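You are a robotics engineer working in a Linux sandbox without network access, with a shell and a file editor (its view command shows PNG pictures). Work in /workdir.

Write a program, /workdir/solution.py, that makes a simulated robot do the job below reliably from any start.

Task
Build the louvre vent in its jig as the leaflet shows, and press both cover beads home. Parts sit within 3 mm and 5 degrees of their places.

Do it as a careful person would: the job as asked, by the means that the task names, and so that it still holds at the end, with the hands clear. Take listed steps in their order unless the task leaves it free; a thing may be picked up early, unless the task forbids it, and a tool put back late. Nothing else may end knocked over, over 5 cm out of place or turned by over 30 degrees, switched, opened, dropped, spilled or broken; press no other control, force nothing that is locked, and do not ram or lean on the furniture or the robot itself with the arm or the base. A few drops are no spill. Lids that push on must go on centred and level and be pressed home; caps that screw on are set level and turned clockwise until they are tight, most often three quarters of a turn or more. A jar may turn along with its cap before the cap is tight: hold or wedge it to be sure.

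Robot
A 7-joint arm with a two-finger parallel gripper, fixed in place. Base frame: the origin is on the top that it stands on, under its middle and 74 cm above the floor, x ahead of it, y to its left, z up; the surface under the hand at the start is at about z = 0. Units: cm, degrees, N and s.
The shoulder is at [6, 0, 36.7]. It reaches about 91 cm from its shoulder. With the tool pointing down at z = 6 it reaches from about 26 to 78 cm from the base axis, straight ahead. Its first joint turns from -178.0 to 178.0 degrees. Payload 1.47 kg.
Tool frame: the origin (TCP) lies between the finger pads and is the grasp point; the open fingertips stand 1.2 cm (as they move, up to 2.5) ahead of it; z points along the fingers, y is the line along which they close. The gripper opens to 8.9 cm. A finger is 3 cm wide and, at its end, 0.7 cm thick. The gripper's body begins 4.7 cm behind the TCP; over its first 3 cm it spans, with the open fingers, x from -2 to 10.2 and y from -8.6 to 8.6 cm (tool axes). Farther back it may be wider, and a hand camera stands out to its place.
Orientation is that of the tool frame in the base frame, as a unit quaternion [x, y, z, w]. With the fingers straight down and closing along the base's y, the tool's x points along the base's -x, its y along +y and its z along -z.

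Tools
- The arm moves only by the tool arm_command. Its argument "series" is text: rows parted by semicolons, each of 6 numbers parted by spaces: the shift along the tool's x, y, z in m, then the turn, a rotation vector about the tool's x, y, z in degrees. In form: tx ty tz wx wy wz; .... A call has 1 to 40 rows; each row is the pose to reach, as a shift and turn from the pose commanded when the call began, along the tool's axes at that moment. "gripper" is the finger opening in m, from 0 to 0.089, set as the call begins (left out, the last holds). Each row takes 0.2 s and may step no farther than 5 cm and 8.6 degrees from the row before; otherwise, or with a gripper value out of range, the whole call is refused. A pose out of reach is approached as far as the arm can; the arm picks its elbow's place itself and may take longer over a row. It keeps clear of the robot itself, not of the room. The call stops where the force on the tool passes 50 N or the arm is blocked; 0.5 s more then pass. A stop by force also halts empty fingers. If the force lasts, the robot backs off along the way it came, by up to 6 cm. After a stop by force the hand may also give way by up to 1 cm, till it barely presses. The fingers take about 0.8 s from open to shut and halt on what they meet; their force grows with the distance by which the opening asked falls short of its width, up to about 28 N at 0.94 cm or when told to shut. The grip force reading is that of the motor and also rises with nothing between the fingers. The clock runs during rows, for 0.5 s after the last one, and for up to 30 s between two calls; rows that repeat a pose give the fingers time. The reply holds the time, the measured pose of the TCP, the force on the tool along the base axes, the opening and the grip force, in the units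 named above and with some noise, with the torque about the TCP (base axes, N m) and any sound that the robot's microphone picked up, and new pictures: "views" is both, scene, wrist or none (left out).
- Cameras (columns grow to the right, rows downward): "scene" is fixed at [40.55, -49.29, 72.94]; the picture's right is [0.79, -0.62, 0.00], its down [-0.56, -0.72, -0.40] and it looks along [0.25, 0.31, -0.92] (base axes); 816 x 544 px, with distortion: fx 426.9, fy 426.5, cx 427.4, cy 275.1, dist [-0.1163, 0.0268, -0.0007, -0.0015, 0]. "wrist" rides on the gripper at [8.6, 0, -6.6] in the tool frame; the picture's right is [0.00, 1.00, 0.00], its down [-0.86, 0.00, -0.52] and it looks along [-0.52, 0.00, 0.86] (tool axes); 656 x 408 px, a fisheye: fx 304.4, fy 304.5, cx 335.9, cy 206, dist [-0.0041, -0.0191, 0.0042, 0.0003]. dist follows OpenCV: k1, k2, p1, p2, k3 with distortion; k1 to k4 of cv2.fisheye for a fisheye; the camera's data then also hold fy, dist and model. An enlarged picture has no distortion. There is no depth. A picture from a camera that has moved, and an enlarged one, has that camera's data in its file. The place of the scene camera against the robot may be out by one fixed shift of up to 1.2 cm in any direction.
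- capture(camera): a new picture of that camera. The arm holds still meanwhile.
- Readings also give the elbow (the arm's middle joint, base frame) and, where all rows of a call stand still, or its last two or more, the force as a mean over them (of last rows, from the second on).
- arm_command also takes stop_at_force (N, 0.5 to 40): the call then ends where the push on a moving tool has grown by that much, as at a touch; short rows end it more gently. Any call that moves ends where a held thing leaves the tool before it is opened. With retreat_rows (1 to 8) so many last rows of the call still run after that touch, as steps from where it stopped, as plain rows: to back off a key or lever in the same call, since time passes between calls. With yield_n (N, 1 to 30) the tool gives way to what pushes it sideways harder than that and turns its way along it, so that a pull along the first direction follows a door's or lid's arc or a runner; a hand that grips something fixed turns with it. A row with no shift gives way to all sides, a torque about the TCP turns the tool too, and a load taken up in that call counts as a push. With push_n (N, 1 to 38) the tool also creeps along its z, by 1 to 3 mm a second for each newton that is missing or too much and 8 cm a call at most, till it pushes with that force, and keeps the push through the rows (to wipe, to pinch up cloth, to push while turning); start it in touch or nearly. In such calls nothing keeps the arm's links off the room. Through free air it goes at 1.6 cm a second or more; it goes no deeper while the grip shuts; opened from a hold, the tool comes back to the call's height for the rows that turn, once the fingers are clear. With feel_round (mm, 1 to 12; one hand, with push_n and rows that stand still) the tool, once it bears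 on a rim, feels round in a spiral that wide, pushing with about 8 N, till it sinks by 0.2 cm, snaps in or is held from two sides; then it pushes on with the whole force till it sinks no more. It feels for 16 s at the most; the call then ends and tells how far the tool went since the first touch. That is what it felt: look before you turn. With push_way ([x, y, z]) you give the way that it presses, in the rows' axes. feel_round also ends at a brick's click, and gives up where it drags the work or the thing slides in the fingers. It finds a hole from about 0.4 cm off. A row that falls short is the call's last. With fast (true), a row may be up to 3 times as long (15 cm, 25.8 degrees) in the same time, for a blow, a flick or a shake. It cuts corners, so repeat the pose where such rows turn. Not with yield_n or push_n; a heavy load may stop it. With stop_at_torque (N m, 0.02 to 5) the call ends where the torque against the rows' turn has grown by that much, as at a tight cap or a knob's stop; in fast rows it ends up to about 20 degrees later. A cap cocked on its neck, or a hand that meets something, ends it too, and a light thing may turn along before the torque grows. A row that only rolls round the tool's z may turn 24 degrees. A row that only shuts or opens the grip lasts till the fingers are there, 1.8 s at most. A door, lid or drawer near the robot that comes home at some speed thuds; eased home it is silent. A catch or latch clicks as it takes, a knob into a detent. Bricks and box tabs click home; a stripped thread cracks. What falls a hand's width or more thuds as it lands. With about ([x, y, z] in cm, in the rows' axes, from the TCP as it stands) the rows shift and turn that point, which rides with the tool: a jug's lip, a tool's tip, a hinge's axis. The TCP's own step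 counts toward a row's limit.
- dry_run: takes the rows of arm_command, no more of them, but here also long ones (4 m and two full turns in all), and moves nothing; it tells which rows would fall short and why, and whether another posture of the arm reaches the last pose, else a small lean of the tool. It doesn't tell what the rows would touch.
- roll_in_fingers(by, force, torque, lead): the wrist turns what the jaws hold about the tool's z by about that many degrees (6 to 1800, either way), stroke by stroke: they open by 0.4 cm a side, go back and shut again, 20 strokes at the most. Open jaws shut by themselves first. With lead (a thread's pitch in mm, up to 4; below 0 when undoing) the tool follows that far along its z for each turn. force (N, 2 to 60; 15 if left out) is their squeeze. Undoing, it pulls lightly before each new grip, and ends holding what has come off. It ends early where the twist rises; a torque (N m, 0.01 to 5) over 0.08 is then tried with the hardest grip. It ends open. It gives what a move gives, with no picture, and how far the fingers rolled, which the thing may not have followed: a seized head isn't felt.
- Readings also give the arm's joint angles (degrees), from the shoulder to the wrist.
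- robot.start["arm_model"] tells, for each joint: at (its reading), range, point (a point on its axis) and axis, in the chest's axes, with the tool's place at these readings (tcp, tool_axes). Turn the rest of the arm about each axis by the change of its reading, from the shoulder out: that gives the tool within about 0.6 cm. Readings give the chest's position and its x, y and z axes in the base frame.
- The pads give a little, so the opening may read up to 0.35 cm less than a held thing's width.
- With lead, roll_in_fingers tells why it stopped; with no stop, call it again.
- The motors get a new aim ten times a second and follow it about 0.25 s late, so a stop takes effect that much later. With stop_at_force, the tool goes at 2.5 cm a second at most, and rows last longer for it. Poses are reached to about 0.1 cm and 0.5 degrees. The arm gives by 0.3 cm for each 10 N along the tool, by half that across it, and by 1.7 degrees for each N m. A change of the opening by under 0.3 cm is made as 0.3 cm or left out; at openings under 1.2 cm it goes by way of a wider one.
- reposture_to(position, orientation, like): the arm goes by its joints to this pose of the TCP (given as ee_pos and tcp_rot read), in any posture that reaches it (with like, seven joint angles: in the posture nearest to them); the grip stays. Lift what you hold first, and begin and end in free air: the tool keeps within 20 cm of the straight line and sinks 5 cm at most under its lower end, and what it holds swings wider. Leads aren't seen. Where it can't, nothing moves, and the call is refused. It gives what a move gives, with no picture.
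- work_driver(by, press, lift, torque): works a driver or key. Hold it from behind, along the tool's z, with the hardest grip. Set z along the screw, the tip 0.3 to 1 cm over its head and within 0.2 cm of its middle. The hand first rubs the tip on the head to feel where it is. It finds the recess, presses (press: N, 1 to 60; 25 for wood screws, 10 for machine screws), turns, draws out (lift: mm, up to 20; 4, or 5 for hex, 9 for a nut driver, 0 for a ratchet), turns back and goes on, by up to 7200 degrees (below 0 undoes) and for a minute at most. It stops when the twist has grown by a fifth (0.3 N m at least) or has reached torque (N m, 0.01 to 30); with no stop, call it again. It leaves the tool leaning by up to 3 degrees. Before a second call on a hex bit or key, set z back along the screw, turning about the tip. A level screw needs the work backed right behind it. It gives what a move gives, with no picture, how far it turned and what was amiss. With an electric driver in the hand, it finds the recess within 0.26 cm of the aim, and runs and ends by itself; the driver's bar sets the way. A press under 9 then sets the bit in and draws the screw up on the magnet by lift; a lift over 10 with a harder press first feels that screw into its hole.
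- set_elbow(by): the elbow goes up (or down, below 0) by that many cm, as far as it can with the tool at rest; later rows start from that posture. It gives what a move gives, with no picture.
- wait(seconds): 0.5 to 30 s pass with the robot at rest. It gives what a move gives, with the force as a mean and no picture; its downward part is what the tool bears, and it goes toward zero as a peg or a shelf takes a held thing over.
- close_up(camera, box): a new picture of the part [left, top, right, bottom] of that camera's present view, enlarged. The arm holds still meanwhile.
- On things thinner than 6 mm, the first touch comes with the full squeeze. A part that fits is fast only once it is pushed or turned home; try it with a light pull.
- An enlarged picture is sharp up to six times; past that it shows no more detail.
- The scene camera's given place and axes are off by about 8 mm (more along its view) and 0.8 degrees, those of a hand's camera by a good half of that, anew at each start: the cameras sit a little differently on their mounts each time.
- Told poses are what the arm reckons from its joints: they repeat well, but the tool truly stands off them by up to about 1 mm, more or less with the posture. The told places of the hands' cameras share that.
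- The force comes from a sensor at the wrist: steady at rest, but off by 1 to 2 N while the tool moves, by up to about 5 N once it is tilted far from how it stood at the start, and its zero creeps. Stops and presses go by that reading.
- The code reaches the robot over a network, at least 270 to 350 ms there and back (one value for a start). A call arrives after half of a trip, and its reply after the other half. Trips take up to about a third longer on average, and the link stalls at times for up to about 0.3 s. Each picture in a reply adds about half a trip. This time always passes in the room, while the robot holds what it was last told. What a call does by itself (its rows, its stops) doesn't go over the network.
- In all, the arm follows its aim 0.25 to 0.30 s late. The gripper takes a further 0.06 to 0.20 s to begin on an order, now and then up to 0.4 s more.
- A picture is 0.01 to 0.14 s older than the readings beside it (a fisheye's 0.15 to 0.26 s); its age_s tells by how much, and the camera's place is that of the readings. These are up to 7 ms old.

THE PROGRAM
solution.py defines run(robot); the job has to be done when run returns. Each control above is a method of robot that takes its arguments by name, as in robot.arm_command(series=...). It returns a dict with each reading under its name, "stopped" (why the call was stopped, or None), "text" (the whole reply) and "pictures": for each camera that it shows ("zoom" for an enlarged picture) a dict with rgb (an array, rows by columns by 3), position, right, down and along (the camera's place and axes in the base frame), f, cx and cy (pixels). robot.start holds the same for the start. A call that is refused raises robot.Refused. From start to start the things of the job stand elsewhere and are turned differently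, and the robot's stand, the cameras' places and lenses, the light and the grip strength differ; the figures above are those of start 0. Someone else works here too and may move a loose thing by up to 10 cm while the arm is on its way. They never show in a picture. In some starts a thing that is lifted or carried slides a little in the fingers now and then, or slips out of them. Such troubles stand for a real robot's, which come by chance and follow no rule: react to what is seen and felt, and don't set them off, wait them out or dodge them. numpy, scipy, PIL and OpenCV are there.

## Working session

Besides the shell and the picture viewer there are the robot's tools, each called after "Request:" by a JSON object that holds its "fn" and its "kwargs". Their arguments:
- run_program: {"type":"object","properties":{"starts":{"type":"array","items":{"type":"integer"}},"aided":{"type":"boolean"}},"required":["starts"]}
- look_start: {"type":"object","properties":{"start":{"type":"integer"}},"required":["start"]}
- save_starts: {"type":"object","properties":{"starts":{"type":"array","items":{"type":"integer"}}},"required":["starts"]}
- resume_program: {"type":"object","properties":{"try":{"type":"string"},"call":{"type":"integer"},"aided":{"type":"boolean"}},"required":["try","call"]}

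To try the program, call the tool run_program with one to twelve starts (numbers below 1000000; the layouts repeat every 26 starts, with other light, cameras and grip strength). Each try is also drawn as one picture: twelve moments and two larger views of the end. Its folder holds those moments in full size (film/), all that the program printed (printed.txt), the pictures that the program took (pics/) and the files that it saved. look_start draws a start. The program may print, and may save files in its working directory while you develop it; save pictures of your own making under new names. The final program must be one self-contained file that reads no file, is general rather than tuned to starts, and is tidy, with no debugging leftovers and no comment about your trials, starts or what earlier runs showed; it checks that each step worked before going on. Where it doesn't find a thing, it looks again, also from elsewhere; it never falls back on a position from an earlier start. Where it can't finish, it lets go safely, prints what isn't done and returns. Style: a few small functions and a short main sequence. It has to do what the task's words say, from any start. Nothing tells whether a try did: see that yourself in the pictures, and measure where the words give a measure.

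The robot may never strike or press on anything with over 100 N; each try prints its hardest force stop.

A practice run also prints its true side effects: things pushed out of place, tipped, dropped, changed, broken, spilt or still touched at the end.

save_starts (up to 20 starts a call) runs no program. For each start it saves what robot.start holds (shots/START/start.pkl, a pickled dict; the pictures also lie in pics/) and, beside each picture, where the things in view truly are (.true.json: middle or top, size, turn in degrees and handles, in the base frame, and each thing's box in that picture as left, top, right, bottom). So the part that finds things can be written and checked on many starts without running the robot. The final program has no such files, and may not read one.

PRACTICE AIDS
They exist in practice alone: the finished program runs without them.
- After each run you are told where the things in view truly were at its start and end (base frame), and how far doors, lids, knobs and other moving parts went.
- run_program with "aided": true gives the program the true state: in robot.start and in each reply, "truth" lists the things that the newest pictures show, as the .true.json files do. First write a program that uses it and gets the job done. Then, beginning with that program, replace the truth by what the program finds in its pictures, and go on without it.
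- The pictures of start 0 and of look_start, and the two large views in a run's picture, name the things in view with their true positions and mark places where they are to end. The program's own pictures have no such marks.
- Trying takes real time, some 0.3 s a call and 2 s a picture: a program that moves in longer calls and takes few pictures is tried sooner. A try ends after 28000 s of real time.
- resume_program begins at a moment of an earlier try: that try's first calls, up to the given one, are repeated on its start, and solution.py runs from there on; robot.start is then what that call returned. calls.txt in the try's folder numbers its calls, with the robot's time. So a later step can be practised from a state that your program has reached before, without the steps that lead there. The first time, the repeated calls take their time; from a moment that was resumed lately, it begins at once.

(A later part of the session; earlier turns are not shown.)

```bash
cd /workdir && cat src/40_scene.py
```

```text
# ---------------------------------------------------------------- the scene

ROUGHLY = np.array([1.0, 0.7, 0.25, 2.0, 1.0, 3.0])
ABOUT = np.array([0.3, 0.2, 0.2, 2.0, 0.5, 0.5])
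NEARLY = np.array([0.25, 0.25, 0.1, 0.3, 0.3, 0.8])
CLOSELY = np.array([0.08, 0.08, 0.06, 0.15, 0.15, 0.2])
EITHER_WAY = [np.eye(4), turn(z=180)]
PLAIN = {shape.name: shape for shape in (PLAIN_SIDE, END, SLAT, BEAD)}


class Part:
    """A part of the kit. It is "loose" (to be looked for), "parked" (in a known spot) or "built in"."""

    def __init__(self, shape, pose=None, state="loose"):
        self.shape, self.pose, self.name, self.state = shape, pose, shape.name, state
        self.tries = self.dead_ends = 0

    def boxes(self):
        return moved(self.pose, self.shape.boxes)

    def corners(self, pose=None):
        return apply(self.pose if pose is None else pose, self.shape.corners)

    def middle(self):
        return self.corners().mean(0)

    def footprint(self):
        frame = shift(*self.middle()) @ turn(z=heading(self.pose))
        return frame, np.ptp(apply(inv(frame), self.corners()), axis=0)


def joined(parts, frame):
    """The parts as one rigid shape in a frame."""
    shape = Shape("group", None, JIG.size, [], moved(inv(frame), [b for part in parts for b in part.boxes()]))
    poses = [inv(frame) @ part.pose for part in parts]
    shape.samples = np.vstack([part.shape.samples @ pose[:3, :3].T + np.outer([1, 0, 0, 0], pose[:3, 3])
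                               for part, pose in zip(parts, poses)])
    return shape


def face(shape, quarters):
    """The frame of one of a part's four long faces, that face's width and the depth below it."""
    width, depth = np.roll(shape.size[1:], quarters)
    return shift(z=-shape.size[2] / 2) @ turn(x=90 * quarters) @ shift(z=depth / 2), width, depth


def rolled(shape, angle):
    """The turn of a part about the line along its middle."""
    return shift(z=-shape.size[2] / 2) @ turn(x=angle) @ shift(z=shape.size[2] / 2)


def roll_of(pose):
    return np.degrees(np.arctan2(pose[2, 1], pose[2, 2]))


def pegs_seen(views, pose):
    """How much the places of a bead's pegs look like light wood, where they are in sight."""
    total = 0.0
    for view in views:
        tips, top = apply(pose, PEG_TIPS), apply(pose, [(x, 0, -0.5) for x in (-7, -2, 2, 7)])
        shown = ~hidden(view.pose()[:3, 3], tips, view.blockers + moved(pose, BEAD.boxes, 0.15))
        peg, body = (sample(view.image, view.project(points)) for points in (tips, top))
        wooden = (peg[:, 0] - peg[:, 2] > 0.2) & (peg[:, 1] - np.median(body[:, 1]) > 0.25)
        total += (wooden - 0.5) @ shown
    return total


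def recognise(views, backdrops, part, outlines, boxes):
    """A part's shape and pose, sought from its outlines and its last pose, and how sure these are (up to 2)."""
    plain = PLAIN[part.name]
    resting = [pose @ rolled(plain, 45 - (roll_of(pose) + 45) % 90) for pose in outlines[:1]]
    poses, shares = zip(*(fit(views, plain, guess, ABOUT, boxes) for guess in [*outlines, *resting, part.pose]))
    covers = covering(backdrops, plain, np.array([*poses, *outlines]) @ shift(z=-plain.size[2] / 2))
    sureness = shares + covers[:len(poses)] / max(covers.max(), 8)
    pose = poses[sureness.argmax()]
    ways = sorted((pose, pose @ rolled(plain, 180)), key=lambda way: -way[2, 2])
    if part.name == "side":
        fits = [(shape, *fit(views, shape, way @ spin, CLOSELY, boxes))
                for shape in SIDES.values() for way in ways for spin in EITHER_WAY]
        shape, pose, share = max(fits, key=lambda found: found[2])
        return shape, pose, sureness.max() - max(0, 0.7 - share) * 5
    return plain, max(ways, key=lambda way: pegs_seen(views, way)) if plain is BEAD else ways[0], sureness.max()


class Scene:
    """What the hand's camera has found out about the bench."""

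    def __init__(self, robot, arm):
        self.robot, self.arm = robot, arm
        self.lens = robot.start["pictures"]["wrist"]
        self.mount, self.error = inv(arm.tcp) @ camera_pose(self.lens), np.eye(4)
        self.fixtures, self.card = STAND + [BENCH], []
        self.parts = [Part(shape) for shape in (PLAIN_SIDE, PLAIN_SIDE, END, END, BEAD, BEAD)]
        self.parts += [Part(SLAT, state="parked") for _ in SLOTS]
        self.jig = self.bench = self.chart = None

    def named(self, name):
        return [part for part in self.parts if part.name == name]

    def boxes(self, *but):
        found = [part for part in self.parts if part.pose is not None and part not in but]
        return self.fixtures + self.card + [b for part in found for b in part.boxes()]

    def look(self, points=None):
        """An enlarged picture that takes in the points."""
        frame, size = [111, 0, 561, 408], np.array(self.lens["rgb"].shape[1::-1])
        if points is not None:
            seen = apply(inv(self.arm.tcp @ self.mount @ self.error), points)
            angles = unit(seen[:, :2] + 1e-9) * np.arctan2(norm(seen[:, :2], axis=1), seen[:, 2])[:, None]
            pixels = np.clip(self.lens["f"] * angles + (self.lens["cx"], self.lens["cy"]), (125, 14), size - (110, 20))
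            frame = [int(v) for v in (*pixels.min(0) - 14, *pixels.max(0) + 14)]
        picture = self.robot.close_up(camera="wrist", box=frame)["pictures"]["zoom"]
        picture["position"] = (self.arm.tcp @ self.mount)[:3, 3]
        blockers = moved(self.arm.tcp, hand_boxes(self.arm.opening)) + moved(np.eye(4), [STAND[0], POLE], 0.3)
        return View(picture, self.error, blockers + self.card)

    def view(self, points, distance=17, but=(), unlike=(), bearing=UP):
        """Looks at the points from a handy place, about in the given bearing and unlike earlier views."""
        goals, penalties = [], []
        for yaw, pitch, more in product(range(0, 360, 30), (-25, 0, 20, 40), (0, 8)):
            goals.append(shift(*points.mean(0)) @ turn(z=yaw) @ DOWN @ turn(y=pitch) @ shift(z=-distance - more))
            camera = goals[-1] @ self.mount
            ray = unit(camera[:3, 3] - points.mean(0))
            penalties.append(3 * hidden(camera[:3, 3], points + 0.3 * UP, self.boxes(*but)).mean()
                             + 8 * (1 - ray @ bearing) + more / 16
                             + sum(max(0, 4 - norm(difference(view.told, camera)[3:]) / 25) for view in unlike))
        for k, posture in self.arm.ranked(goals, penalties):
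            if self.arm.room(posture[None], self.boxes()) > 2.5:
                self.arm.travel(goals[k], posture, self.boxes())
                return self.look(points)
        raise Trouble("there is no place to look from")

    def sweep(self, first):
        """Pictures of the whole bench, from a ring around the robot."""
        views = []
        for bearing in range(first, 115, 26):
            goal = shift(*SHOULDER) @ turn(z=bearing) @ shift(42, 0, 41) @ DOWN @ turn(y=20)
            self.arm.travel(goal, next(self.arm.ranked([goal], [0]))[1], self.boxes())
            views.append(self.look())
        return views

    def find_jig(self, views):
        """Finds the jig, and with it all that is fixed to the bench, and the leaflet."""
        self.bench = bench_tint(views)
        score, jig = Chart(views, self.bench, (30, 8), 60).best("grey", 30, 20.8, 1.2)
        if score < 0.9:
            raise Trouble("the jig is not to be seen")
        jig[2, 3] = 0
        if jig[:2, 1] @ (jig[:2, 3] - SHOULDER) < 0:
            jig = jig @ turn(z=180)
        self.note_jig(fit(views, JIG, jig, [1, 1, 0.2, 0.3, 0.3, 2])[0])
        leaflet, share = fit(views, LEAFLET, self.jig @ shift(-4, 22.7), [5, 1.5, 0.2, 0.3, 0.3, 2.5])
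        self.card = moved(leaflet, LEAFLET.boxes, 0.3)
        if share < 0.25:
            self.card = moved(self.jig @ shift(-4, 22), [(m, h + [8, 0, 0]) for m, h in LEAFLET.boxes])
        for view in views:
            view.blockers += self.card

    def note_jig(self, jig):
        self.jig = shift(*jig[:2, 3]) @ turn(z=heading(jig))
        self.fixtures = STAND + [BENCH] + moved(self.jig, JIG.boxes + RESTS + RACK + [WALL])
        for slat, slot in zip(self.named("slat"), SLOTS):
            slat.pose = self.jig @ slot @ shift(z=SLAT.size[2])

    def calibrate(self, far):
        """Finds the camera's true place on the hand from pictures of the jig from all round."""
        corners, near = rectangle(15, 10.4, 1), []
        for _ in range(5):
            near.append(self.view(apply(self.jig, corners * 1.05), 15, unlike=near))
        seen = [apply(inv(view.pose()) @ fit([view], JIG, self.jig, [0.6, 0.6, 0.6, 0.5, 0.5, 1])[0], corners)
                for view in near]

        def misfit(x):
            true = apply(self.jig @ shift(*x[6:8]) @ turn(z=x[8]), corners)
            return np.r_[np.ravel([apply(view.told @ offset(x[:6]), points) - true
                                   for view, points in zip(near, seen)]), 0.2 * x[:6]]

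        x = least_squares(misfit, np.zeros(9), loss="soft_l1", f_scale=0.1).x
        self.error[:], jig = offset(x[:6]), self.jig @ shift(*x[6:8]) @ turn(z=x[8])
        for _ in range(2):
            jig, share = fit(near + far, JIG, jig, [0.15, 0.15, 0.01, 0.02, 0.02, 0.4], [], [0.5] * 6)
        if share < 0.4:
            raise Trouble("the jig's edges are not clear in the pictures")
        self.note_jig(jig)

    def survey(self):
        """Finds the jig and all the parts; if that fails, it looks again from other places."""
        for first in (-100, -113, -106):
            try:
                views = self.sweep(first)
                self.find_jig(views)
                self.find_loose_parts(views)
                self.calibrate(views)
                return self.find_loose_parts(views)
            except Trouble as trouble:
                print(f"Mishap in looking round: {trouble}.")
        raise Trouble("the jig has not been found")

    def find_loose_parts(self, views):
        """Finds roughly where each loose part lies on the bench."""
        self.chart = Chart(views, self.bench, (30, 8), 85)
        known = [part for part in self.parts if part.state != "loose"]
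        for part in [part for part in self.parts if part.state == "loose"]:
            taken = [other.footprint() for other in known if other.shape.tint == part.shape.tint]
            length, width, height = part.shape.size
            top = self.chart.best(part.shape.tint, length, width, max(height, 1.5), taken)[1]
            part.pose = fit(views, part.shape, top, ROUGHLY)[0]
            known.append(part)

    def backdrops(self, views, part, middle, reach):
        """What the views show of a part that lies on the bench's top within some reach of a point."""
        others = [other for other in self.parts if other is not part]
        backdrops = [Backdrop(view, self.bench, part.shape.tint, self.fixtures, others) for view in views]
        for backdrop in backdrops:
            near = (norm(backdrop.ends - middle, axis=1) < reach) & (backdrop.ends[:, 2] < 7)
            backdrop.worth[(backdrop.worth > 0) & ~(near & (self.chart.at(self.chart.top, backdrop.ends) > 0.5))] = 0
        return backdrops

    def locate(self, part):
        """Finds just how a loose part lies. If it is not where it was, it is sought farther and farther round."""
        last = part.middle()
        for attempt, reach in enumerate((25, 25, 150, 0)):
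            if self.inspect(part, 17 + attempt, 30 * attempt):
                return
            if reach:
                views = self.sweep(-104) if reach > 25 else self.circle(last, 60 * attempt)
                outlines = match_outline(self.backdrops(views, part, last, reach), PLAIN[part.name], self.arm.random)
                part.pose = next(iter(outlines), part.pose)
        raise Trouble("it is not to be found")

    def circle(self, middle, first):
        """Wide pictures of a spot from three sides."""
        outward = turn(z=np.degrees(np.arctan2(middle[1], middle[0])) + first)
        return [self.view(middle + rectangle(16, 16, 0), 28, bearing=unit(apply(outward @ turn(z=angle), [0.7, 0, 1])))
                for angle in (-120, 0, 120)]

    def inspect(self, part, distance, angle):
        """Looks closely from two sides at where a part is thought to lie; tells whether it is clearly there."""
        middle, across = part.middle(), turn(z=heading(part.pose) + angle)[:3, 1]
        points = middle + (part.corners() - middle) * 1.15
        views = [self.view(points, distance, [part], bearing=unit(UP + lean * across)) for lean in (-0.5, 0.5)]
        backdrops = self.backdrops(views, part, middle, 20)
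        outlines = match_outline(backdrops, PLAIN[part.name], self.arm.random)
        shape, pose, sureness = recognise(views, backdrops, part, outlines, self.boxes(part))
        found = Part(shape, pose)
        sunk = -clearance(skin(found.boxes(), 1), self.fixtures)
        if sureness < 1.35 or sunk > 0.6 or norm(found.middle() - middle) > 5:
            return False
        part.shape, part.pose = shape, pose
        return True

    def confirm(self, part):
        """Checks from where the hand stands that a part has not been moved. A slat may have tilted in its slot."""
        views, boxes = [self.look(part.corners())], self.boxes(part)
        pose, share = fit(views, part.shape, part.pose, NEARLY, boxes)
        if part.shape is SLAT and share < 0.85:
            slot = shift(*part.middle()[:2], 1.1) @ turn(z=heading(self.jig))
            tilted = [slot @ turn(y=tilt) @ inv(slot) @ part.pose for tilt in (-10, -7, -3.5, 3.5, 7, 10)]
            pose, share = max([(pose, share), *(fit(views, SLAT, guess, 2 * NEARLY, boxes) for guess in tilted)],
                              key=lambda found: found[1])
        if share < 0.55:
            raise Trouble("it is not where it was")
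        part.pose = pose
```

```bash
cd /workdir && cat src/50_plan.py
```

```text
# ---------------------------------------------------------------- where the parts belong

class Place:
    """A part's place in the vent, and the parts that hold it there.

    `way` lists the part's offsets from the place on its way in: just above it, in the mouth,
    and on down. `aside` leads from the first of these to a spot where both are in sight.
    `play` is about how far the part may be off and still go in.
    """

    def __init__(self, pose, mates, way, aside, play=0.12):
        self.pose, self.mates, self.way, self.aside, self.play = pose, mates, way, aside, play

    def entry(self):
        return [shift(*self.aside) @ self.pose @ self.way[0]] + [self.pose @ step for step in self.way]


def hand_of(side):
    return 1 if side.shape is SIDES[1] else -1


def spanning(sides, x, z):
    """The frame midway between the near and the far side, at (x, z) of theirs."""
    near, far = (apply(side.pose, [x, 0, z]) for side in sides)
    return shift(*(near + far) / 2) @ turn(z=heading(sides[0].pose))


def side_place(jig, side):
    """A side goes in with its left end first, and is led down along the jig's two walls."""
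    hand, tilt = hand_of(side), shift(z=-4) @ turn(y=-2) @ shift(z=4)
    way = [shift(0.35, 0.3 * hand, 1.9) @ tilt, shift(0.35, 0.3 * hand, 1.05) @ tilt,
           shift(-0.05, 0.3 * hand, 1.05) @ tilt, shift(-0.05, 0.3 * hand, 0.6),
           shift(-0.02, -0.06 * hand, 0.6), shift(-0.02, -0.04 * hand, -0.03)]
    return Place(jig.pose @ shift(-0.04, -7.12 * hand, 4.8), [jig], way, 4.2 * hand * jig.pose[:3, 1])


def end_place(sides, x):
    return Place(spanning(sides, x, 0) @ turn(z=90), sides, [shift(z=z) for z in (4.3, 3.2, 0)], 0.4 * UP, 0.04)


def slat_place(sides, x):
    """Beside the right end there is no room for the fingers, so that slat is let go early."""
    pose = spanning(sides, x, -1.83) @ turn(y=LEAN) @ shift(z=2.1) @ turn(z=90)
    return Place(pose, sides, [shift(z=z) for z in (5, 3.9, 2.8 * (x == SEATS[0]))], 0.4 * UP)


def bead_place(side):
    way = [shift(z=z) for z in (1.05, 0.5, 0.3)]
    return Place(side.pose @ shift(z=1), [side], way, 4.5 * hand_of(side) * side.pose[:3, 1])


# ---------------------------------------------------------------- planning

# For each kind of part: how deep the fingers may reach down it, and where along it (toward
# the camera) they may take it. The best comes first.
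GRIPS = {"side": ((2.4, 1.7), (0, -3, 3, -6, 6)), "end": ((2.4, 1.7), (1, -1, 3.5, -3.5)),
         "slat": ((1.55, 1.1), (1, -1, 3, -3, 4.5, -4.5)), "bead": ((1.1, 0.75), (PEG, 7.5, 0, -PEG, -7.5))}
PITCHES = range(-45, 46, 15)
CARRY_HEIGHT = 9.5


def sine(angle):
    return abs(np.sin(np.radians(angle)))


def chance(arm, part):
    return arm.random.uniform(0, part.tries / 2)


def upper_face(part):
    """Which of the long faces is up; a bead that leans on its pegs counts as lying on its edge."""
    return max((0, 1, -1, 2), key=lambda k: (part.pose @ face(part.shape, k)[0])[2, 2] + 0.25 * (k % 2))


def symmetries(shape):
    """The turns after which a part fits its place as before."""
    spins = EITHER_WAY[:1 if shape.name == "side" else 2]
    return spins + [spin @ rolled(shape, 180) for spin in spins if shape in (END, SLAT)]


class Hold:
    """A way to hold a part from one face: the tool's pose in its frame, before (`reach`) and after (`grasp`) shutting."""

    def __init__(self, shape, quarters, flip, depth, along, pitch, lean, spin):
        depths, places = GRIPS[shape.name]
        frame, self.width, height = face(shape, quarters)
        self.penalty = (abs(along - places[0]) / 4 + (pitch / (15 if height < 1.5 else 25)) ** 2
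                        + abs(lean) / 8 + 1.5 * (depth < depths[0]))
        self.margin = 0.2 if height > 0.8 else -0.05
        depth -= (1.5 if height < 1.5 else 0.5) * sine(pitch)
        if quarters:
            depth = min(depth + 0.3, height - max(0.08, self.margin + 0.05) - 1.5 * sine(pitch))
        tip = frame @ turn(z=flip) @ shift(along, 0, -depth)
        tool = DOWN @ turn(y=pitch) @ shift(z=-fingertip(self.width))
        in_slot = shape is SLAT and not quarters  # there it tilts till it lies flat on the pads
        pivot = (3.4 - depth) * in_slot
        self.reach = spin @ tip @ shift(z=-pivot) @ turn(x=lean) @ shift(z=pivot) @ tool
        self.grasp = tip @ turn(x=0 if in_slot else lean / 2) @ tool
        self.slack, self.bite = (depth + pivot) * sine(lean), depth + sine(pitch) - self.width / 2 * sine(lean)
        self.back = apply(turn(y=-pitch), -UP)
        doubt = abs(lean) * (not in_slot) * np.array([0, 0.015, 0.01, 0.35, 0, 0])
        self.doubt, self.axes = doubt, [0, 2, 1, 3, 5, 4] if quarters % 2 else list(range(6))

    def withdrawn(self, tool, distance):
        """The tool's pose drawn back from the face."""
        return tool @ shift(*distance * self.back)


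def holds(part, quarters, leans, spins):
    """The holds on a face that get enough of the part, and come neither from below nor lying over."""
    depths, places = GRIPS[part.name]
    places = [along for along in places if not (quarters % 2 and abs(along) == PEG)]
    choices = [Hold(part.shape, quarters, *choice) for choice in product((0, 180), depths, places, PITCHES, leans, spins)]
    return [hold for hold in choices for upward in [part.pose[2] @ hold.reach]
            if hold.bite > 0.25 and abs(upward[1]) < 0.85 and upward[2] < 0.1]


def raised(pose, part):
    """The part's pose lifted to the carrying height."""
    return shift(z=max(0, CARRY_HEIGHT - part.corners(pose)[:, 2].min())) @ pose


def exits(part, boxes):
    """Ways for a part from where it lies to the carrying height: straight up, or out sideways first."""
    low = shift(z=2.1) @ part.pose
    ways = [[low, raised(low, part)]]
    for distance, angle in product((3, 6, 9, 13), range(0, 360, 45)):
        out = shift(*apply(turn(z=heading(low) + angle), [distance, 0, 0])) @ low
        ways.append([low, out, raised(out, part)])
    points = skin(part.shape.boxes, 1.0)
    for way in ways:
        if clearance(np.array([apply(p, points) for p in path(way, 1.0)]), boxes) > 0.3:
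            yield [part.pose] + way


def free(poses, boxes, opening, margin):
    return all(clearance(apply(pose, hand_skin(round(opening, 1))), boxes) >= margin for pose in poses)


def passable(arm, way, postures, boxes, opening, margin):
    """The arm's posture at the end of a way of the tool, or None if it cannot go that way."""
    if free(path(way), boxes, opening, margin):
        for posture in postures:
            followed = arm.kinematics.follow(posture, path(way))
            if followed is not None and arm.limb_room(followed, boxes).min() > 0.5:
                return followed[-1]


class Plan:
    """How to take a part, and the way on which it is put down again.

    `entries` are the ways to choose from, each a list of the part's poses, with a penalty.
    The more tries a part has taken, the more chance has a say, so that a bad choice is not repeated.
    """

    def __init__(self, arm, scene, part, choices, entries):
        self.arm, self.part, self.boxes = arm, part, scene.boxes(part)
        self.exits = list(islice(exits(part, self.boxes), 4))
        if choices and entries and self.exits:
            postures, costs = arm.kinematics.postures([part.pose @ hold.reach for hold in choices])
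            costs = costs[:, 0] + [hold.penalty + chance(arm, part) for hold in choices]
            if len(entries) == 1:
                costs += arm.kinematics.postures([entries[0][0][-1] @ hold.grasp for hold in choices])[1][:, 0]
            for k in np.argsort(costs)[:np.isfinite(costs).sum()]:
                self.hold = choices[k]
                if self.can_pick(postures[k]) and self.can_place(entries):
                    return
        raise NoWay("there is no way to take it from where it lies")

    def can_pick(self, postures):
        arm, hold, tool = self.arm, self.hold, self.part.pose @ self.hold.reach
        if clearance(apply(inv(hold.grasp), skin(self.part.shape.boxes, 1)), BODY) < 0.6:
            return False
        for gap in (0.7, 0.35):
            self.opening, way = hold.width + 2 * (gap + hold.slack), [tool, hold.withdrawn(tool, 8)]
            self.pick_posture = passable(arm, way, postures, self.boxes, self.opening, hold.margin)
            for way in self.exits if self.pick_posture is not None else []:
                self.exit = [pose @ hold.reach for pose in way]
                if passable(arm, self.exit, [self.pick_posture], self.boxes, hold.width, hold.margin) is not None:
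                    return True
        return False

    def can_place(self, entries):
        arm, grasp, opening = self.arm, self.hold.grasp, self.hold.width + 0.7
        entries = [(entry, penalty) for entry, penalty in entries if free([entry[-1] @ grasp], self.boxes, opening, 0)]
        if entries:
            postures, costs = arm.kinematics.postures([entry[-1] @ grasp for entry, _ in entries])
            costs = costs[:, 0] + [penalty + chance(arm, self.part) for _, penalty in entries]
            for k in np.argsort(costs)[:np.isfinite(costs).sum()]:
                self.entry = [raised(entries[k][0][0], self.part), *entries[k][0]]
                way = [pose @ grasp for pose in self.entry[::-1]]
                way.insert(0, self.hold.withdrawn(way[0], 8))
                self.place_posture = passable(arm, way, postures[k], self.boxes, opening, 0)
                if self.place_posture is not None:
                    return True
        return False


def plan_to_place(arm, scene, part, place):
    """A plan that takes a part by its top straight to its place."""
    leans = (0, -7, 7, -13, 13) if part.shape is SLAT else (0,)
    choices = [] if part.shape is BEAD and upper_face(part) else holds(part, 0, leans, symmetries(part.shape))
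    return Plan(arm, scene, part, choices, [(place.entry(), 0)])


def perches(scene, part, length, width):
    """Where a part may be put down for a new grip: frames under the middle of a free patch of this size.

    A slat goes in the rack. A bead needs room for its pegs: it goes on the vent's ends, on its sides or on the rests.
    """
    patch = skin([box(-length / 2, length / 2, -width / 2, width / 2, 0.2, 14)], 1)
    if part.shape is SLAT:
        patch, play = skin([box(-length / 2, length / 2, -1, 1, 1.4, 14)], 0.5), (12.4 - length) / 2
        frames = [scene.jig @ slot @ shift(along) for slot in SLOTS for along in ((-play, 0, play) if play > 0 else (0,))]
    elif part.shape is BEAD:
        slope = 4 * any(bead.state == "built in" for bead in scene.named("bead"))
        frames = [shift(-0.3, across, 4.8) for across in (-2.5, 0, 2.5)]
        frames += [shift(at, 8.2, 4.8) @ turn(x=-slope) @ shift(y=across - 8.2) @ turn(z=90)
                   for at in (-8.8, *SEATS - 0.3) for across in (-4.3, 0, 4.3)]
        frames += [shift(at, 5, 1.1) @ turn(z=90) for at in (-38.5, -36.5, -34.5)]
        frames = [scene.jig @ frame for frame in frames if norm((scene.jig @ frame)[:2, 3] - SHOULDER) < 60]
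    else:
        frames = [shift(*SHOULDER) @ turn(z=bearing) @ shift(reach) @ turn(z=yaw) for bearing, reach, yaw
                  in product(range(-100, 101, 10), (30, 38, 46, 54), range(0, 180, 90 if length > width else 45))]
        frames = [frame for frame in frames if scene.chart.at(scene.chart.blue, apply(frame, patch)).mean() > 0.7]
    boxes = scene.boxes(part)
    return [frame @ spin for frame in frames if clearance(apply(frame, patch), boxes) > 0 for spin in EITHER_WAY]


def descent(pose, penalty, scene):
    return [shift(z=1.6) @ pose, pose], penalty + norm(pose[:2, 3] - scene.jig[:2, 3]) / 40


def plan_to_perch(arm, scene, part):
    """A plan that puts a part down upright within easy reach; a bead that has rolled over, a quarter turn nearer to that.

    It may be let go leaning on an edge, so little that it settles on the face beside it.
    """
    bead = part.shape is BEAD
    up, entries = upper_face(part) * bead, []
    frames = perches(scene, part, *part.shape.size[:2] + ((0, 1.8) if bead else (2, 7)))
    for quarters in (1, -1) if up == 2 else (0,):
        frame, width, depth = face(part.shape, quarters)
        tipping = np.degrees(np.arctan2(width, depth))
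        for perch, share in product(frames, (-0.75, -0.55, 0.55, 0.75) if up else (0,)):
            edge = np.copysign(width / 2, share)
            pose = perch @ shift(y=-edge) @ turn(x=share * tipping) @ shift(0, edge, depth) @ inv(frame)
            entries.append(descent(pose, abs(share) * 3, scene))
    return Plan(arm, scene, part, holds(part, up, range(-24, 25, 8), symmetries(part.shape)[::2]), entries)


def plan_to_stand(arm, scene, part):
    """A plan that stands a fallen part on its end, with its top face turned where the hand can take it."""
    (length, _, height), patch = part.shape.size, 4 if part.shape is SLAT else 14
    frames = sorted(perches(scene, part, patch, patch), key=lambda frame: norm(frame[:2, 3] - scene.jig[:2, 3]))[:300]
    if not frames or part.shape is BEAD:
        raise NoWay("it cannot be stood on its end")
    regrip, costs = shift(z=length / 2 + 3.5) @ turn(y=60) @ DOWN @ turn(z=180), 0
    for back in (0, 10):
        postures, cost = arm.kinematics.postures([frame @ shift(back) @ regrip for frame in frames])
        costs += np.minimum(cost[:, 0], 5) + 5 * (arm.room(postures[:, 0], scene.boxes(part)) < 1.5)
    entries = [descent(frames[k] @ shift(z=length / 2) @ turn(y=90) @ spin @ shift(z=height / 2), costs[k], scene)
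               for k in np.argsort(costs)[:100] for spin in EITHER_WAY]
    return Plan(arm, scene, part, holds(part, upper_face(part), (0, -10, 10), EITHER_WAY[:1]), entries)


def slides(scene, part):
    """The shifts on the level that take a part to a roomier or handier spot, each with a penalty."""
    points, boxes = skin(part.boxes(), 1) + 0.25 * UP, scene.boxes(part)
    around = skin([box(-7, 7, -7, 7, 0.3, 12)], 2)
    tight = min(0, clearance(points, boxes))

    def penalty(slide):
        middle = part.middle() + slide[:3, 3]
        crowded = (distances(middle + around, boxes) < 0).mean() + (distances(apply(slide, points) + UP, boxes) < 1).mean()
        return 20 * crowded + abs(norm(middle[:2] - SHOULDER) - 42) / 4

    for distance, angle in product((4, 8, 13), range(0, 360, 30)):
        slide = shift(*apply(turn(z=angle), [distance, 0, 0]))
        swept = np.array([apply(step, points) for step in path([np.eye(4), slide], 0.5)])
        if clearance(swept, boxes) >= tight and scene.chart.at(scene.chart.top, 2 * swept[-1] - points).min() > 0.5:
            yield slide, penalty(slide)


def plan_to_drag(arm, scene, part):
    """How to drag a part that cannot be gripped: the tool's pose with the fingertips on it, a posture and the shift."""
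    top, boxes = part.pose @ face(part.shape, upper_face(part))[0], scene.boxes(part)
    goals, penalties = [], []
    for along, yaw, pitch in product((-0.38, -0.2, 0, 0.2, 0.38), range(0, 360, 30), range(-60, 61, 15)):
        spot = shift(*apply(top, [along * part.shape.size[0], 0, 0])) @ turn(z=yaw)
        goals.append(spot @ DOWN @ turn(y=pitch) @ shift(1.5 * np.sign(pitch), 0, -fingertip(0)))
        penalties.append((pitch / 30) ** 2 + 2 * abs(along) + chance(arm, part))
    choices = sorted(slides(scene, part), key=lambda choice: choice[1] + chance(arm, part))[:6]
    for k, posture in arm.ranked(goals, penalties):
        for slide, _ in choices:
            way = [goals[k] @ shift(z=-7), goals[k], slide @ goals[k], slide @ goals[k] @ shift(z=-7)]
            start = passable(arm, way[::-1], [posture], boxes, 0, 0.1)
            if start is not None:
                return goals[k], start, slide
    raise NoWay("there is no way to take it from where it lies")
```

```bash
cd /workdir && cat src/60_work.py src/70_main.py; cat dev/t_dbg.py dev/t_drop.py dev/lg.sh
```

```text
# ---------------------------------------------------------------- handling the parts

IN_HAND = np.array([0.12, 0.08, 0.08, 0.15, 0.4, 0.25])
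SLIDING = np.array([0.4, 0.08, 0.4, 0.2, 3, 0.25])
IN_PLACE = np.array([0.12, 0.12, 0.12, 0.2, 0.2, 0.2])
DITHER = np.array([(0, 0), (0, 0), (1, 0), (-1, 0), (0, 1), (0, -1), (1.5, 0.5), (-1.5, -0.5), (0, 2), (0, -2)])


class Fitter:
    """Takes parts and puts them in their places. `held` is the part's pose in the hand, while there is one."""

    def __init__(self, arm, scene):
        self.arm, self.scene = arm, scene
        self.plan = self.held = None

    def build_in(self, parts, place_for):
        """Brings one of the parts to its place. After a mishap it looks for the part and begins anew."""
        snaps = self.arm.snaps
        for _ in range(14):
            part = min((part for part in parts if part.state != "built in"), key=lambda part: part.dead_ends)
            try:
                self.let_go()
                if part.state == "loose":
                    self.scene.locate(part)
                self.bring(part, place_for(part))
            except Trouble as trouble:
                print(f"Mishap with a part ({part.name}): {trouble}.")
                part.state = "built in" if part.shape is BEAD and self.arm.snaps > snaps else "loose"
                part.dead_ends += isinstance(trouble, NoWay)
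            if part.state == "built in":
                return
            part.tries += 1
        raise Trouble(f"a part ({part.name}) could not be put in its place")

    def bring(self, part, place):
        """Puts a part in its place or, if it cannot be taken for that, down for a better grip."""
        try:
            plan = plan_to_place(self.arm, self.scene, part, place)
        except NoWay:
            return self.regrip(part)
        snaps = self.arm.snaps
        self.pick(plan)
        self.insert(place)
        self.settle(part, place)
        if part.shape is BEAD:
            self.press_home(part, snaps)
        part.state = "built in"

    def regrip(self, part):
        """Gets a part into a better position: upright, or else on its end, or at least to where there is room."""
        for planner, state in ((plan_to_perch, "loose"), (plan_to_stand, "parked")):
            with suppress(NoWay):
                self.pick(planner(self.arm, self.scene, part))
                self.put_down()
                part.state = state
                return
        self.drag(part)

    def drag(self, part):
        arm, (goal, posture, slide) = self.arm, plan_to_drag(self.arm, self.scene, part)
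        arm.grip(0)
        arm.travel(goal @ shift(z=-7), posture, self.scene.boxes())
        arm.touch([shift(z=0.6) @ goal, shift(z=-0.4) @ goal], 4)
        arm.press(7, slide)
        arm.line([shift(z=1) @ arm.aim, arm.aim @ shift(z=-7)])
        part.pose, part.state = slide @ part.pose, "loose"

    def pick(self, plan):
        arm, scene, part, hold = self.arm, self.scene, plan.part, plan.hold
        arm.grip(plan.opening)
        arm.travel(hold.withdrawn(part.pose @ hold.reach, 8), plan.pick_posture, scene.boxes())
        scene.confirm(part)
        goal, self.plan = part.pose @ hold.reach, plan
        if arm.touch([hold.withdrawn(goal, 4), goal], spacing=0.5) > 0.3:
            arm.move(hold.withdrawn(arm.aim, 5))
            raise Trouble("the fingers met something on their way down")
        arm.grip(0)
        self.held = inv(hold.grasp)
        if not -0.45 < arm.opening - hold.width < 0.15 + hold.slack:
            self.release()
            raise Trouble("the fingers did not close on it")
        arm.load = moved(self.held, part.shape.boxes)
        plan.exit = [shift(*(goal - plan.exit[0])[:3, 3]) @ pose for pose in plan.exit]
        arm.move(*plan.exit[1:])

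    def holding(self):
        return self.held is not None and self.arm.opening > self.plan.hold.width - 0.45

    def check_grip(self):
        self.arm.rest()
        if not self.holding():
            raise Trouble("it has slipped out of the fingers")

    def carry(self):
        """Takes the held part to the beginning of its way down."""
        arm, plan = self.arm, self.plan
        self.check_grip()
        arm.travel(plan.entry[0] @ plan.hold.grasp, plan.place_posture, self.scene.boxes(plan.part))
        self.check_grip()

    def measure_held(self, views):
        """Finds how the part sits in the fingers, in which it may have slid."""
        shape, hold, guess = self.plan.part.shape, self.plan.hold, self.arm.tcp @ self.held
        firm = fit(views, shape, guess, (IN_HAND + hold.doubt)[hold.axes])
        slid = refit(views, shape, guess, (SLIDING + hold.doubt)[hold.axes], self.scene.bench)
        pose, share = slid if slid[1] > firm[1] + 0.06 else firm
        if share < 0.5:
            raise Trouble("the picture does not show it clearly in the fingers")
        self.held = inv(self.arm.tcp) @ pose

    def release(self):
        arm, plan = self.arm, self.plan
        plan.part.pose, arm.load, self.held = arm.tcp @ self.held, [], None
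        arm.grip(max(arm.opening, plan.hold.width + plan.hold.slack) + 0.7)
        arm.line([plan.hold.withdrawn(arm.aim, 8)])

    def put_down(self):
        """Sets the held part on the perch of its plan."""
        arm = self.arm
        self.carry()
        self.measure_held([self.scene.look()])
        for miss in (0, 0.22, -0.22, 0.45, -0.45):
            above, down = (pose @ shift(y=miss) @ inv(self.held) for pose in self.plan.entry[1:])
            arm.touch([shift(z=0.5) @ above, above], spacing=0.5)
            short = arm.touch([shift(z=-0.6) @ down], 5 if self.plan.part.shape is SLAT else 3, 0.12)
            self.check_grip()
            if short < 1.2:
                return self.release()
            arm.move(above)
        raise Trouble("it cannot be put down")

    def let_go(self):
        """Puts back what the hand holds and raises the hand."""
        arm, plan = self.arm, self.plan
        arm.rest()
        if self.holding():
            arm.move(shift(z=max(0, plan.entry[0][2, 3] - (arm.aim @ self.held)[2, 3])) @ arm.aim)
            arm.travel(plan.exit[-1], plan.pick_posture, self.scene.boxes(plan.part))
            arm.touch(plan.exit[-2::-1])
            self.release()
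        elif self.held is not None:
            pose = arm.tcp @ self.held
            plan.part.pose = shift(*pose[:2, 3], plan.part.shape.size[2]) @ turn(z=heading(pose))
            arm.load, self.held = [], None
        if arm.aim[2, 3] < 14:
            arm.touch([shift(z=14.5 - arm.aim[2, 3]) @ arm.aim], spacing=0.5)

    def seat_seen(self, views, part, place, boxes):
        """The place as the views show it, from the parts that make it."""
        others = [b for other in self.scene.parts if other not in (part, *place.mates) for b in other.boxes()]
        return fit(views, joined(place.mates, place.pose), place.pose, IN_PLACE, others + boxes)

    def sight(self, place):
        """Looks at the held part and at its place from one spot; gives the place as seen."""
        arm, scene, part = self.arm, self.scene, self.plan.part
        self.check_grip()
        views = [scene.look()]
        if part.shape is END:
            views.append(scene.look(apply(arm.tcp @ self.held, rectangle(6.7, 2, 0))))
        self.measure_held(views)
        seat, share = self.seat_seen(views, part, place, moved(arm.tcp @ self.held, part.shape.boxes))
        if share < 0.5:
            raise Trouble("the picture does not show its place clearly")
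        return seat

    def insert(self, place):
        """Leads the held part into its place and lets it go; where it catches, it takes aim anew."""
        arm = self.arm
        self.carry()
        for miss in DITHER:
            arm.move(place.entry()[0] @ inv(self.held))
            seat = self.sight(place) @ shift(*place.play * miss)
            hover, mouth, *down = (seat @ step @ inv(self.held) for step in place.way)
            arm.move(self.plan.hold.withdrawn(hover, 0.3) @ turn(z=0.7), hover)
            if arm.touch([mouth], 5, 0.15) < 0.3:
                if arm.touch(down, 15, 0.2) < 0.35:
                    self.check_grip()
                    return self.release()
            self.check_grip()
            arm.move(hover)
        raise Trouble("it does not go in")

    def deviation(self, part, place):
        """How far a part that has been let go stands off its place."""
        self.arm.rest()
        views = [self.scene.look(part.corners(place.pose))]
        seat = self.seat_seen(views, part, place, moved(place.pose, part.shape.boxes))[0]
        fits = [fit(views, part.shape, seat @ shift(z=z), IN_PLACE, self.scene.boxes(part))
                for z in np.arange(0, place.way[-1][2, 3] + 0.7, 0.45)]
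        pose, share = max(fits, key=lambda found: found[1])
        off = difference(seat, pose)
        if share < 0.5 or abs(off[:2]).max() > 0.3:
            raise Trouble("it has not stayed in its place")
        return off[2]

    def settle(self, part, place):
        """Checks that a part is down in its place, and pushes it on if it has stopped short."""
        for force in (8, 14, 20, 26):
            proud = self.deviation(part, place)
            part.pose = place.pose
            if proud < (0.4 if part.shape is BEAD else 0.22):
                return
            if part.shape is BEAD:
                break
            self.push_on(place, proud, force)
        raise Trouble("it does not go all the way down")

    def fingertips_over(self, spot, height):
        """Brings the shut fingertips above a spot on a part, or a little along it; gives the tool's pose on it."""
        arm, goals, penalties = self.arm, [], []
        for along, flip, pitch, lean in product((0, -3, 3), (0, 180), PITCHES, (0, -15, 15, -30, 30)):
            tip = spot @ shift(along, 0, 1.5 * sine(pitch) + 0.7 * sine(lean)) @ turn(z=flip)
            goals.append(tip @ turn(x=lean) @ DOWN @ turn(y=pitch) @ shift(z=-fingertip(0)))
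            penalties.append((pitch / 20) ** 2 + abs(lean) / 6 + abs(along) * 1.5)
        arm.grip(0)
        for k, posture in arm.ranked([shift(z=height) @ goal for goal in goals], penalties):
            if arm.room(posture[None], self.scene.boxes()) > 1 and arm.kinematics.follow(posture, [goals[k]]) is not None:
                arm.travel(shift(z=height) @ goals[k], posture, self.scene.boxes())
                return goals[k]
        raise Trouble("the fingertips cannot get there")

    def push_on(self, place, proud, force):
        """Pushes a part that stands proud along its way in, with the fingertips on its top."""
        arm, axis = self.arm, place.pose[:3, 2]
        top = place.pose[:3, 3] + 0.3 * abs(place.pose[2, 1]) * UP
        goal = self.fingertips_over(shift(*top) @ turn(z=heading(place.pose)), proud + 4)
        arm.move(shift(*(proud + 0.3) * axis + 0.3 * UP) @ goal)
        arm.touch([shift(*proud * axis) @ goal, shift(*-0.2 * axis) @ goal], force, 0.15)
        arm.line([shift(z=9) @ arm.aim])
        arm.grip(3)

    def press_home(self, bead, snaps):
        """Presses a bead over both its pegs, harder each round, until it has been heard to snap."""
        arm = self.arm
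        for deeper in (0, 0.15, 0.3):
            for x in (PEG, -PEG):
                goal = self.fingertips_over(bead.pose @ shift(x), 3)
                if not 0.12 < arm.touch([shift(z=-0.3) @ goal], 5) < 0.85:
                    raise Trouble("the fingertips do not feel it in its place")
                arm.press(38)
                if deeper:
                    arm.line([shift(z=-deeper) @ arm.aim], 0.05)
                arm.line([shift(z=3) @ goal])
            if arm.snaps > snaps:
                return
        raise Trouble("it has not snapped home")


# ---------------------------------------------------------------- the job

def build(scene, fitter):
    """The leaflet's steps: the sides, the ends, the slats from right to left, the beads."""
    for _ in range(2):
        fitter.build_in(scene.named("side"), lambda side: side_place(Part(JIG, scene.jig), side))
    sides = sorted(scene.named("side"), key=hand_of, reverse=True)
    for x in (SOCKET, -SOCKET):
        fitter.build_in(scene.named("end"), lambda _: end_place(sides, x))
    for x in SEATS:
        fitter.build_in(scene.named("slat"), lambda _: slat_place(sides, x))
    for bead in scene.named("bead"):
        scene.locate(bead)
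    beads = sorted(scene.named("bead"), key=lambda bead: bead.pose[2, 2])
    for side in sides:
        fitter.build_in(beads, lambda _: bead_place(side))


def run(robot):
    arm = Arm(robot)
    scene = Scene(robot, arm)
    fitter = Fitter(arm, scene)
    try:
        scene.survey()
        build(scene, fitter)
        print("The vent is built and both beads have snapped home.")
    except Trouble as trouble:
        left = ", ".join(part.name for part in scene.parts if part.state != "built in")
        print(f"The vent is not finished: {trouble}. Not built in: {left}.")
    with suppress(Trouble):
        fitter.let_go()


# ---- dev only
import pickle, time, traceback, base64, zlib, sys
np.set_printoptions(precision=2, suppress=True, linewidth=170)
FITS,VIEWS,CHECK,LOG=[],[],[],[]
DBG={'on':False}
RESUME=None
def say(*a): LOG.append(' '.join(str(x) for x in a))
_print=print
def print(*a): say('PRINT',*a);_print(*a)
_fit,_refit=fit,refit
def logfit(tag,views,shape,guess,spread,boxes,pose,share):
    if DBG['on']:
        say(f"  {tag}#{len(FITS)} {shape.name} v{[v.n for v in views]} {share:.2f} d={difference(guess,pose)}")
        FITS.append(dict(views=[v.n for v in views],shape=shape.name,samples=zlib.compress(shape.samples.astype(np.float32).tobytes()) if shape.name=='group' else None,sboxes=shape.boxes,
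                         hand=1 if shape is SIDES[1] else -1 if shape is SIDES[-1] else 0,guess=guess,spread=spread,boxes=list(boxes),pose=pose,share=share))
    return pose,share
def fit(views,shape,guess,spread,boxes=(),camera_spread=()): return logfit('fit',views,shape,guess,spread,boxes,*_fit(views,shape,guess,spread,boxes,camera_spread))
def refit(views,shape,guess,spread,bench,boxes=()): return logfit('refit#fit',views,shape,guess,spread,boxes,*_refit(views,shape,guess,spread,bench,boxes))
_recognise=recognise
def recognise(views,backdrops,part,outlines,boxes):
    r=_recognise(views,backdrops,part,outlines,boxes);logfit('recognised',views,r[0],part.pose,ABOUT,boxes,r[1],r[2]);return r
_look=Scene.look
def look(self,*a,**k):
    v=_look(self,*a,**k);v.n=len(VIEWS);v.tcp=self.arm.tcp;v.opening=self.arm.opening
    d=dict(v.__dict__);d['image']=cv2.imencode('.png',np.clip(np.exp(d['image'])-11.5,0,255).astype(np.uint8))[1];VIEWS.append(d);return v
Scene.look=look
def dump(**more):
    pickle.dump(dict(views=VIEWS,fits=FITS,v8=True,**more),open('log.pkl','wb'));open('log.txt','w').write('\n'.join(LOG)+'\n')
class Counting:
    def __init__(s,robot): s.r,s.n,s.start,s.Refused=robot,0,robot.start,robot.Refused
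    def __getattr__(s,name):
        def call(**k):
            try: r=getattr(s.r,name)(**k);s.n+=1
            except s.Refused as e: say('   REFUSED',s.n,name,e,{a:np.round(b,2) for a,b in k.items() if a!='series'},'from',STATE['sc'].arm.joints);raise
            if r.get('stopped'): say('   STOP',s.n,name,r['stopped'],r.get('ft_force'))
            if 'out of reach' in r.get('text',''): say('   SHORT',s.n,r['text'].partition('the arm can:')[2].split('\n')[0],r['joint angles'])
            if 'heard:' in r.get('text',''): say('   HEARD',s.n,r['text'].partition('heard:')[2].strip().split('\n')[0])
            return r
        return call
_note=Arm.note
def note(self,reply):
    _note(self,reply);self.time=reply.get('time_s');self.force=np.array(reply['ft_force'])
Arm.note=note
def trace(cls,name,info=None):
    f=getattr(cls,name)
    def g(self,*a,**k):
        r=f(self,*a,**k);arm=getattr(self,'arm',self)
        say(f' {name} c{arm.robot.n} t{arm.time}',info(self,a,r) if info else '');return r
    setattr(cls,name,g)
rollof=lambda p:round(np.degrees(np.arctan2(p[2,1],p[2,2])))
trace(Arm,'touch',lambda s,a,r:f'left {r:.2f} {difference(s.tcp,a[0][-1])} F{s.force}')
trace(Arm,'press',lambda s,a,r:f'z {s.tcp[2,3]:.2f} F{s.force}')
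trace(Arm,'grip',lambda s,a,r:f'{a[0]:.2f} -> {s.opening}')
trace(Scene,'inspect',lambda s,a,r:f'{r} v{len(VIEWS)-2}')
trace(Scene,'circle')
trace(Scene,'locate',lambda s,a,r:f'{a[0].name} {a[0].middle()} jig {apply(inv(s.jig),a[0].middle()).round(1)} yaw {heading(inv(s.jig)@a[0].pose):.1f} roll {rollof(a[0].pose)} pitch {np.degrees(a[0].pose[2,0]):.1f}')
trace(Fitter,'pick',lambda s,a,r:f'grasp {difference(DOWN if a[0].hold.grasp[0,0]>0 else turn(z=180)@DOWN,a[0].hold.grasp)} to {(inv(s.scene.jig)@a[0].entry[-1])[:3,3]} roll {rollof(a[0].entry[-1])}')
trace(Fitter,'sight',lambda s,a,r:f'seat {difference(a[0].pose,r)}')
trace(Fitter,'measure_held',lambda s,a,r:f'slid {difference(inv(s.plan.hold.grasp),s.held)}')
trace(Fitter,'deviation',lambda s,a,r:r)
for _n in ('drag','release','put_down','let_go','push_on','press_home'): trace(Fitter,_n)
SH={'s1':SIDES[1],'s-1':SIDES[-1],'sp':PLAIN_SIDE,'e':END,'b':BEAD,'l':SLAT}
def checkpoint(arm,sc,label):
    arm.rest()
    lens={k:(v if k!='rgb' else v.shape) for k,v in sc.lens.items()}
    st=dict(n=arm.robot.n,label=label,kin=dict(arm.kinematics.__dict__),aim=arm.aim,lens=lens,chart=dict(places=sc.chart.places[:1,:1],blue=np.round(sc.chart.blue*8).astype(np.uint8),top=sc.chart.top.astype(np.uint8)),
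            scene={k:v for k,v in sc.__dict__.items() if k not in('robot','arm','lens','parts','chart')},
            parts=[{**p.__dict__,'shape':[k for k,v in SH.items() if v is p.shape][0]} for p in sc.parts])
    CHECK.append((st['n'],label,pickle.dumps(st)));say(f'== {label} call {st["n"]} t={arm.time}')
_build_in=Fitter.build_in
def build_in(self,parts,*a):
    DBG['on']=True;name=parts[0].name;k=DBG[name]=DBG.get(name,0)+1
    if k>sum(p.state=='built in' for p in parts): checkpoint(self.arm,self.scene,name);_build_in(self,parts,*a)
Fitter.build_in=build_in
STATE={}
_ainit,_sinit=Arm.__init__,Scene.__init__
def ainit(arm,robot):
    if RESUME is None: return _ainit(arm,robot)
    st=STATE['st']=pickle.loads(zlib.decompress(base64.b64decode(RESUME)));robot.n=st['n']
    arm.robot=robot;arm.kinematics=Kinematics.__new__(Kinematics);arm.kinematics.__dict__.update(st['kin'])
    arm.snaps=0;arm.random=np.random.default_rng(0);arm.note(robot.start);arm.aim,arm.load=st['aim'],[]
def sinit(sc,robot,arm):
    STATE['sc']=sc
    if RESUME is None: return _sinit(sc,robot,arm)
    st=STATE['st'];sc.__dict__.update(st['scene']);sc.robot,sc.arm=robot,arm;sc.lens={**st['lens'],'rgb':np.zeros(st['lens']['rgb'],np.uint8)}
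    sc.chart=Chart.__new__(Chart);sc.chart.places,sc.chart.blue=st['chart']['places'],st['chart']['blue'].astype(np.float32)/8;sc.chart.top=st['chart']['top'].astype(np.float32)
    sc.parts=[];sc.survey=lambda:None
    for d in st['parts']:
        p=Part.__new__(Part);p.__dict__.update(d);p.shape=SH[d['shape']];sc.parts.append(p)
Arm.__init__,Scene.__init__=ainit,sinit
_run=run
def run(robot):
    try: _run(Counting(robot))
    except Exception: print(traceback.format_exc())
    sc=STATE['sc'];say('cam',difference(np.eye(4),sc.error),'t',sc.arm.time);dump(jig=sc.jig,check=CHECK,bench=sc.bench,kin=sc.arm.kinematics.__dict__,card=sc.card)

# ---- dev only: drops parts on purpose somewhere along the carry
CHANCE={'side':.4,'end':.5,'slat':.6,'bead':.5}
_insert=Fitter.insert
RNG,DONE=[],set()
def insert(self,place):
    arm,sc,plan=self.arm,self.scene,self.plan;part=plan.part
    if not RNG: RNG.append(np.random.default_rng(int(sc.lens['f']*1000)))
    rng=RNG[0];key=(part.name,DBG[part.name])
    if key in DONE or rng.uniform()>CHANCE[part.name]: DONE.add(key);return _insert(self,place)
    DONE.add(key);self.check_grip()
    route=arm.route(plan.place_posture,sc.boxes(part));qs=[q for a,b in zip(route,route[1:]) for q in between(a,b,3)]
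    k=int(rng.uniform()**1.3*len(qs))
    for q in qs[12:k:12]+[qs[k]]: arm.swing(arm.kinematics.forward(q[None])[0][0],q)
    arm.grip(plan.hold.width+2);arm.grip(0);say('DROPPED',part.name,round(k/len(qs),2),(inv(sc.jig)@arm.tcp@self.held)[:3,3])
    raise Trouble('dropped on purpose')
Fitter.insert=insert
#!/bin/bash
# short log of a run
grep -v "fit#\|^ touch\|^ grip\|STOP.*changed by\|let_go\|^ release\|^ sight\|^ deviation\|HEARD\|^ measure_held\|^ press \|inspect.*True" /workdir/runs/$1/log.txt | sed 's/Mishap with a part//; s/; the commanded pose.*//; s/ t[0-9.]* / /; s/   */ /g' | cut -c1-${2:-130}
```

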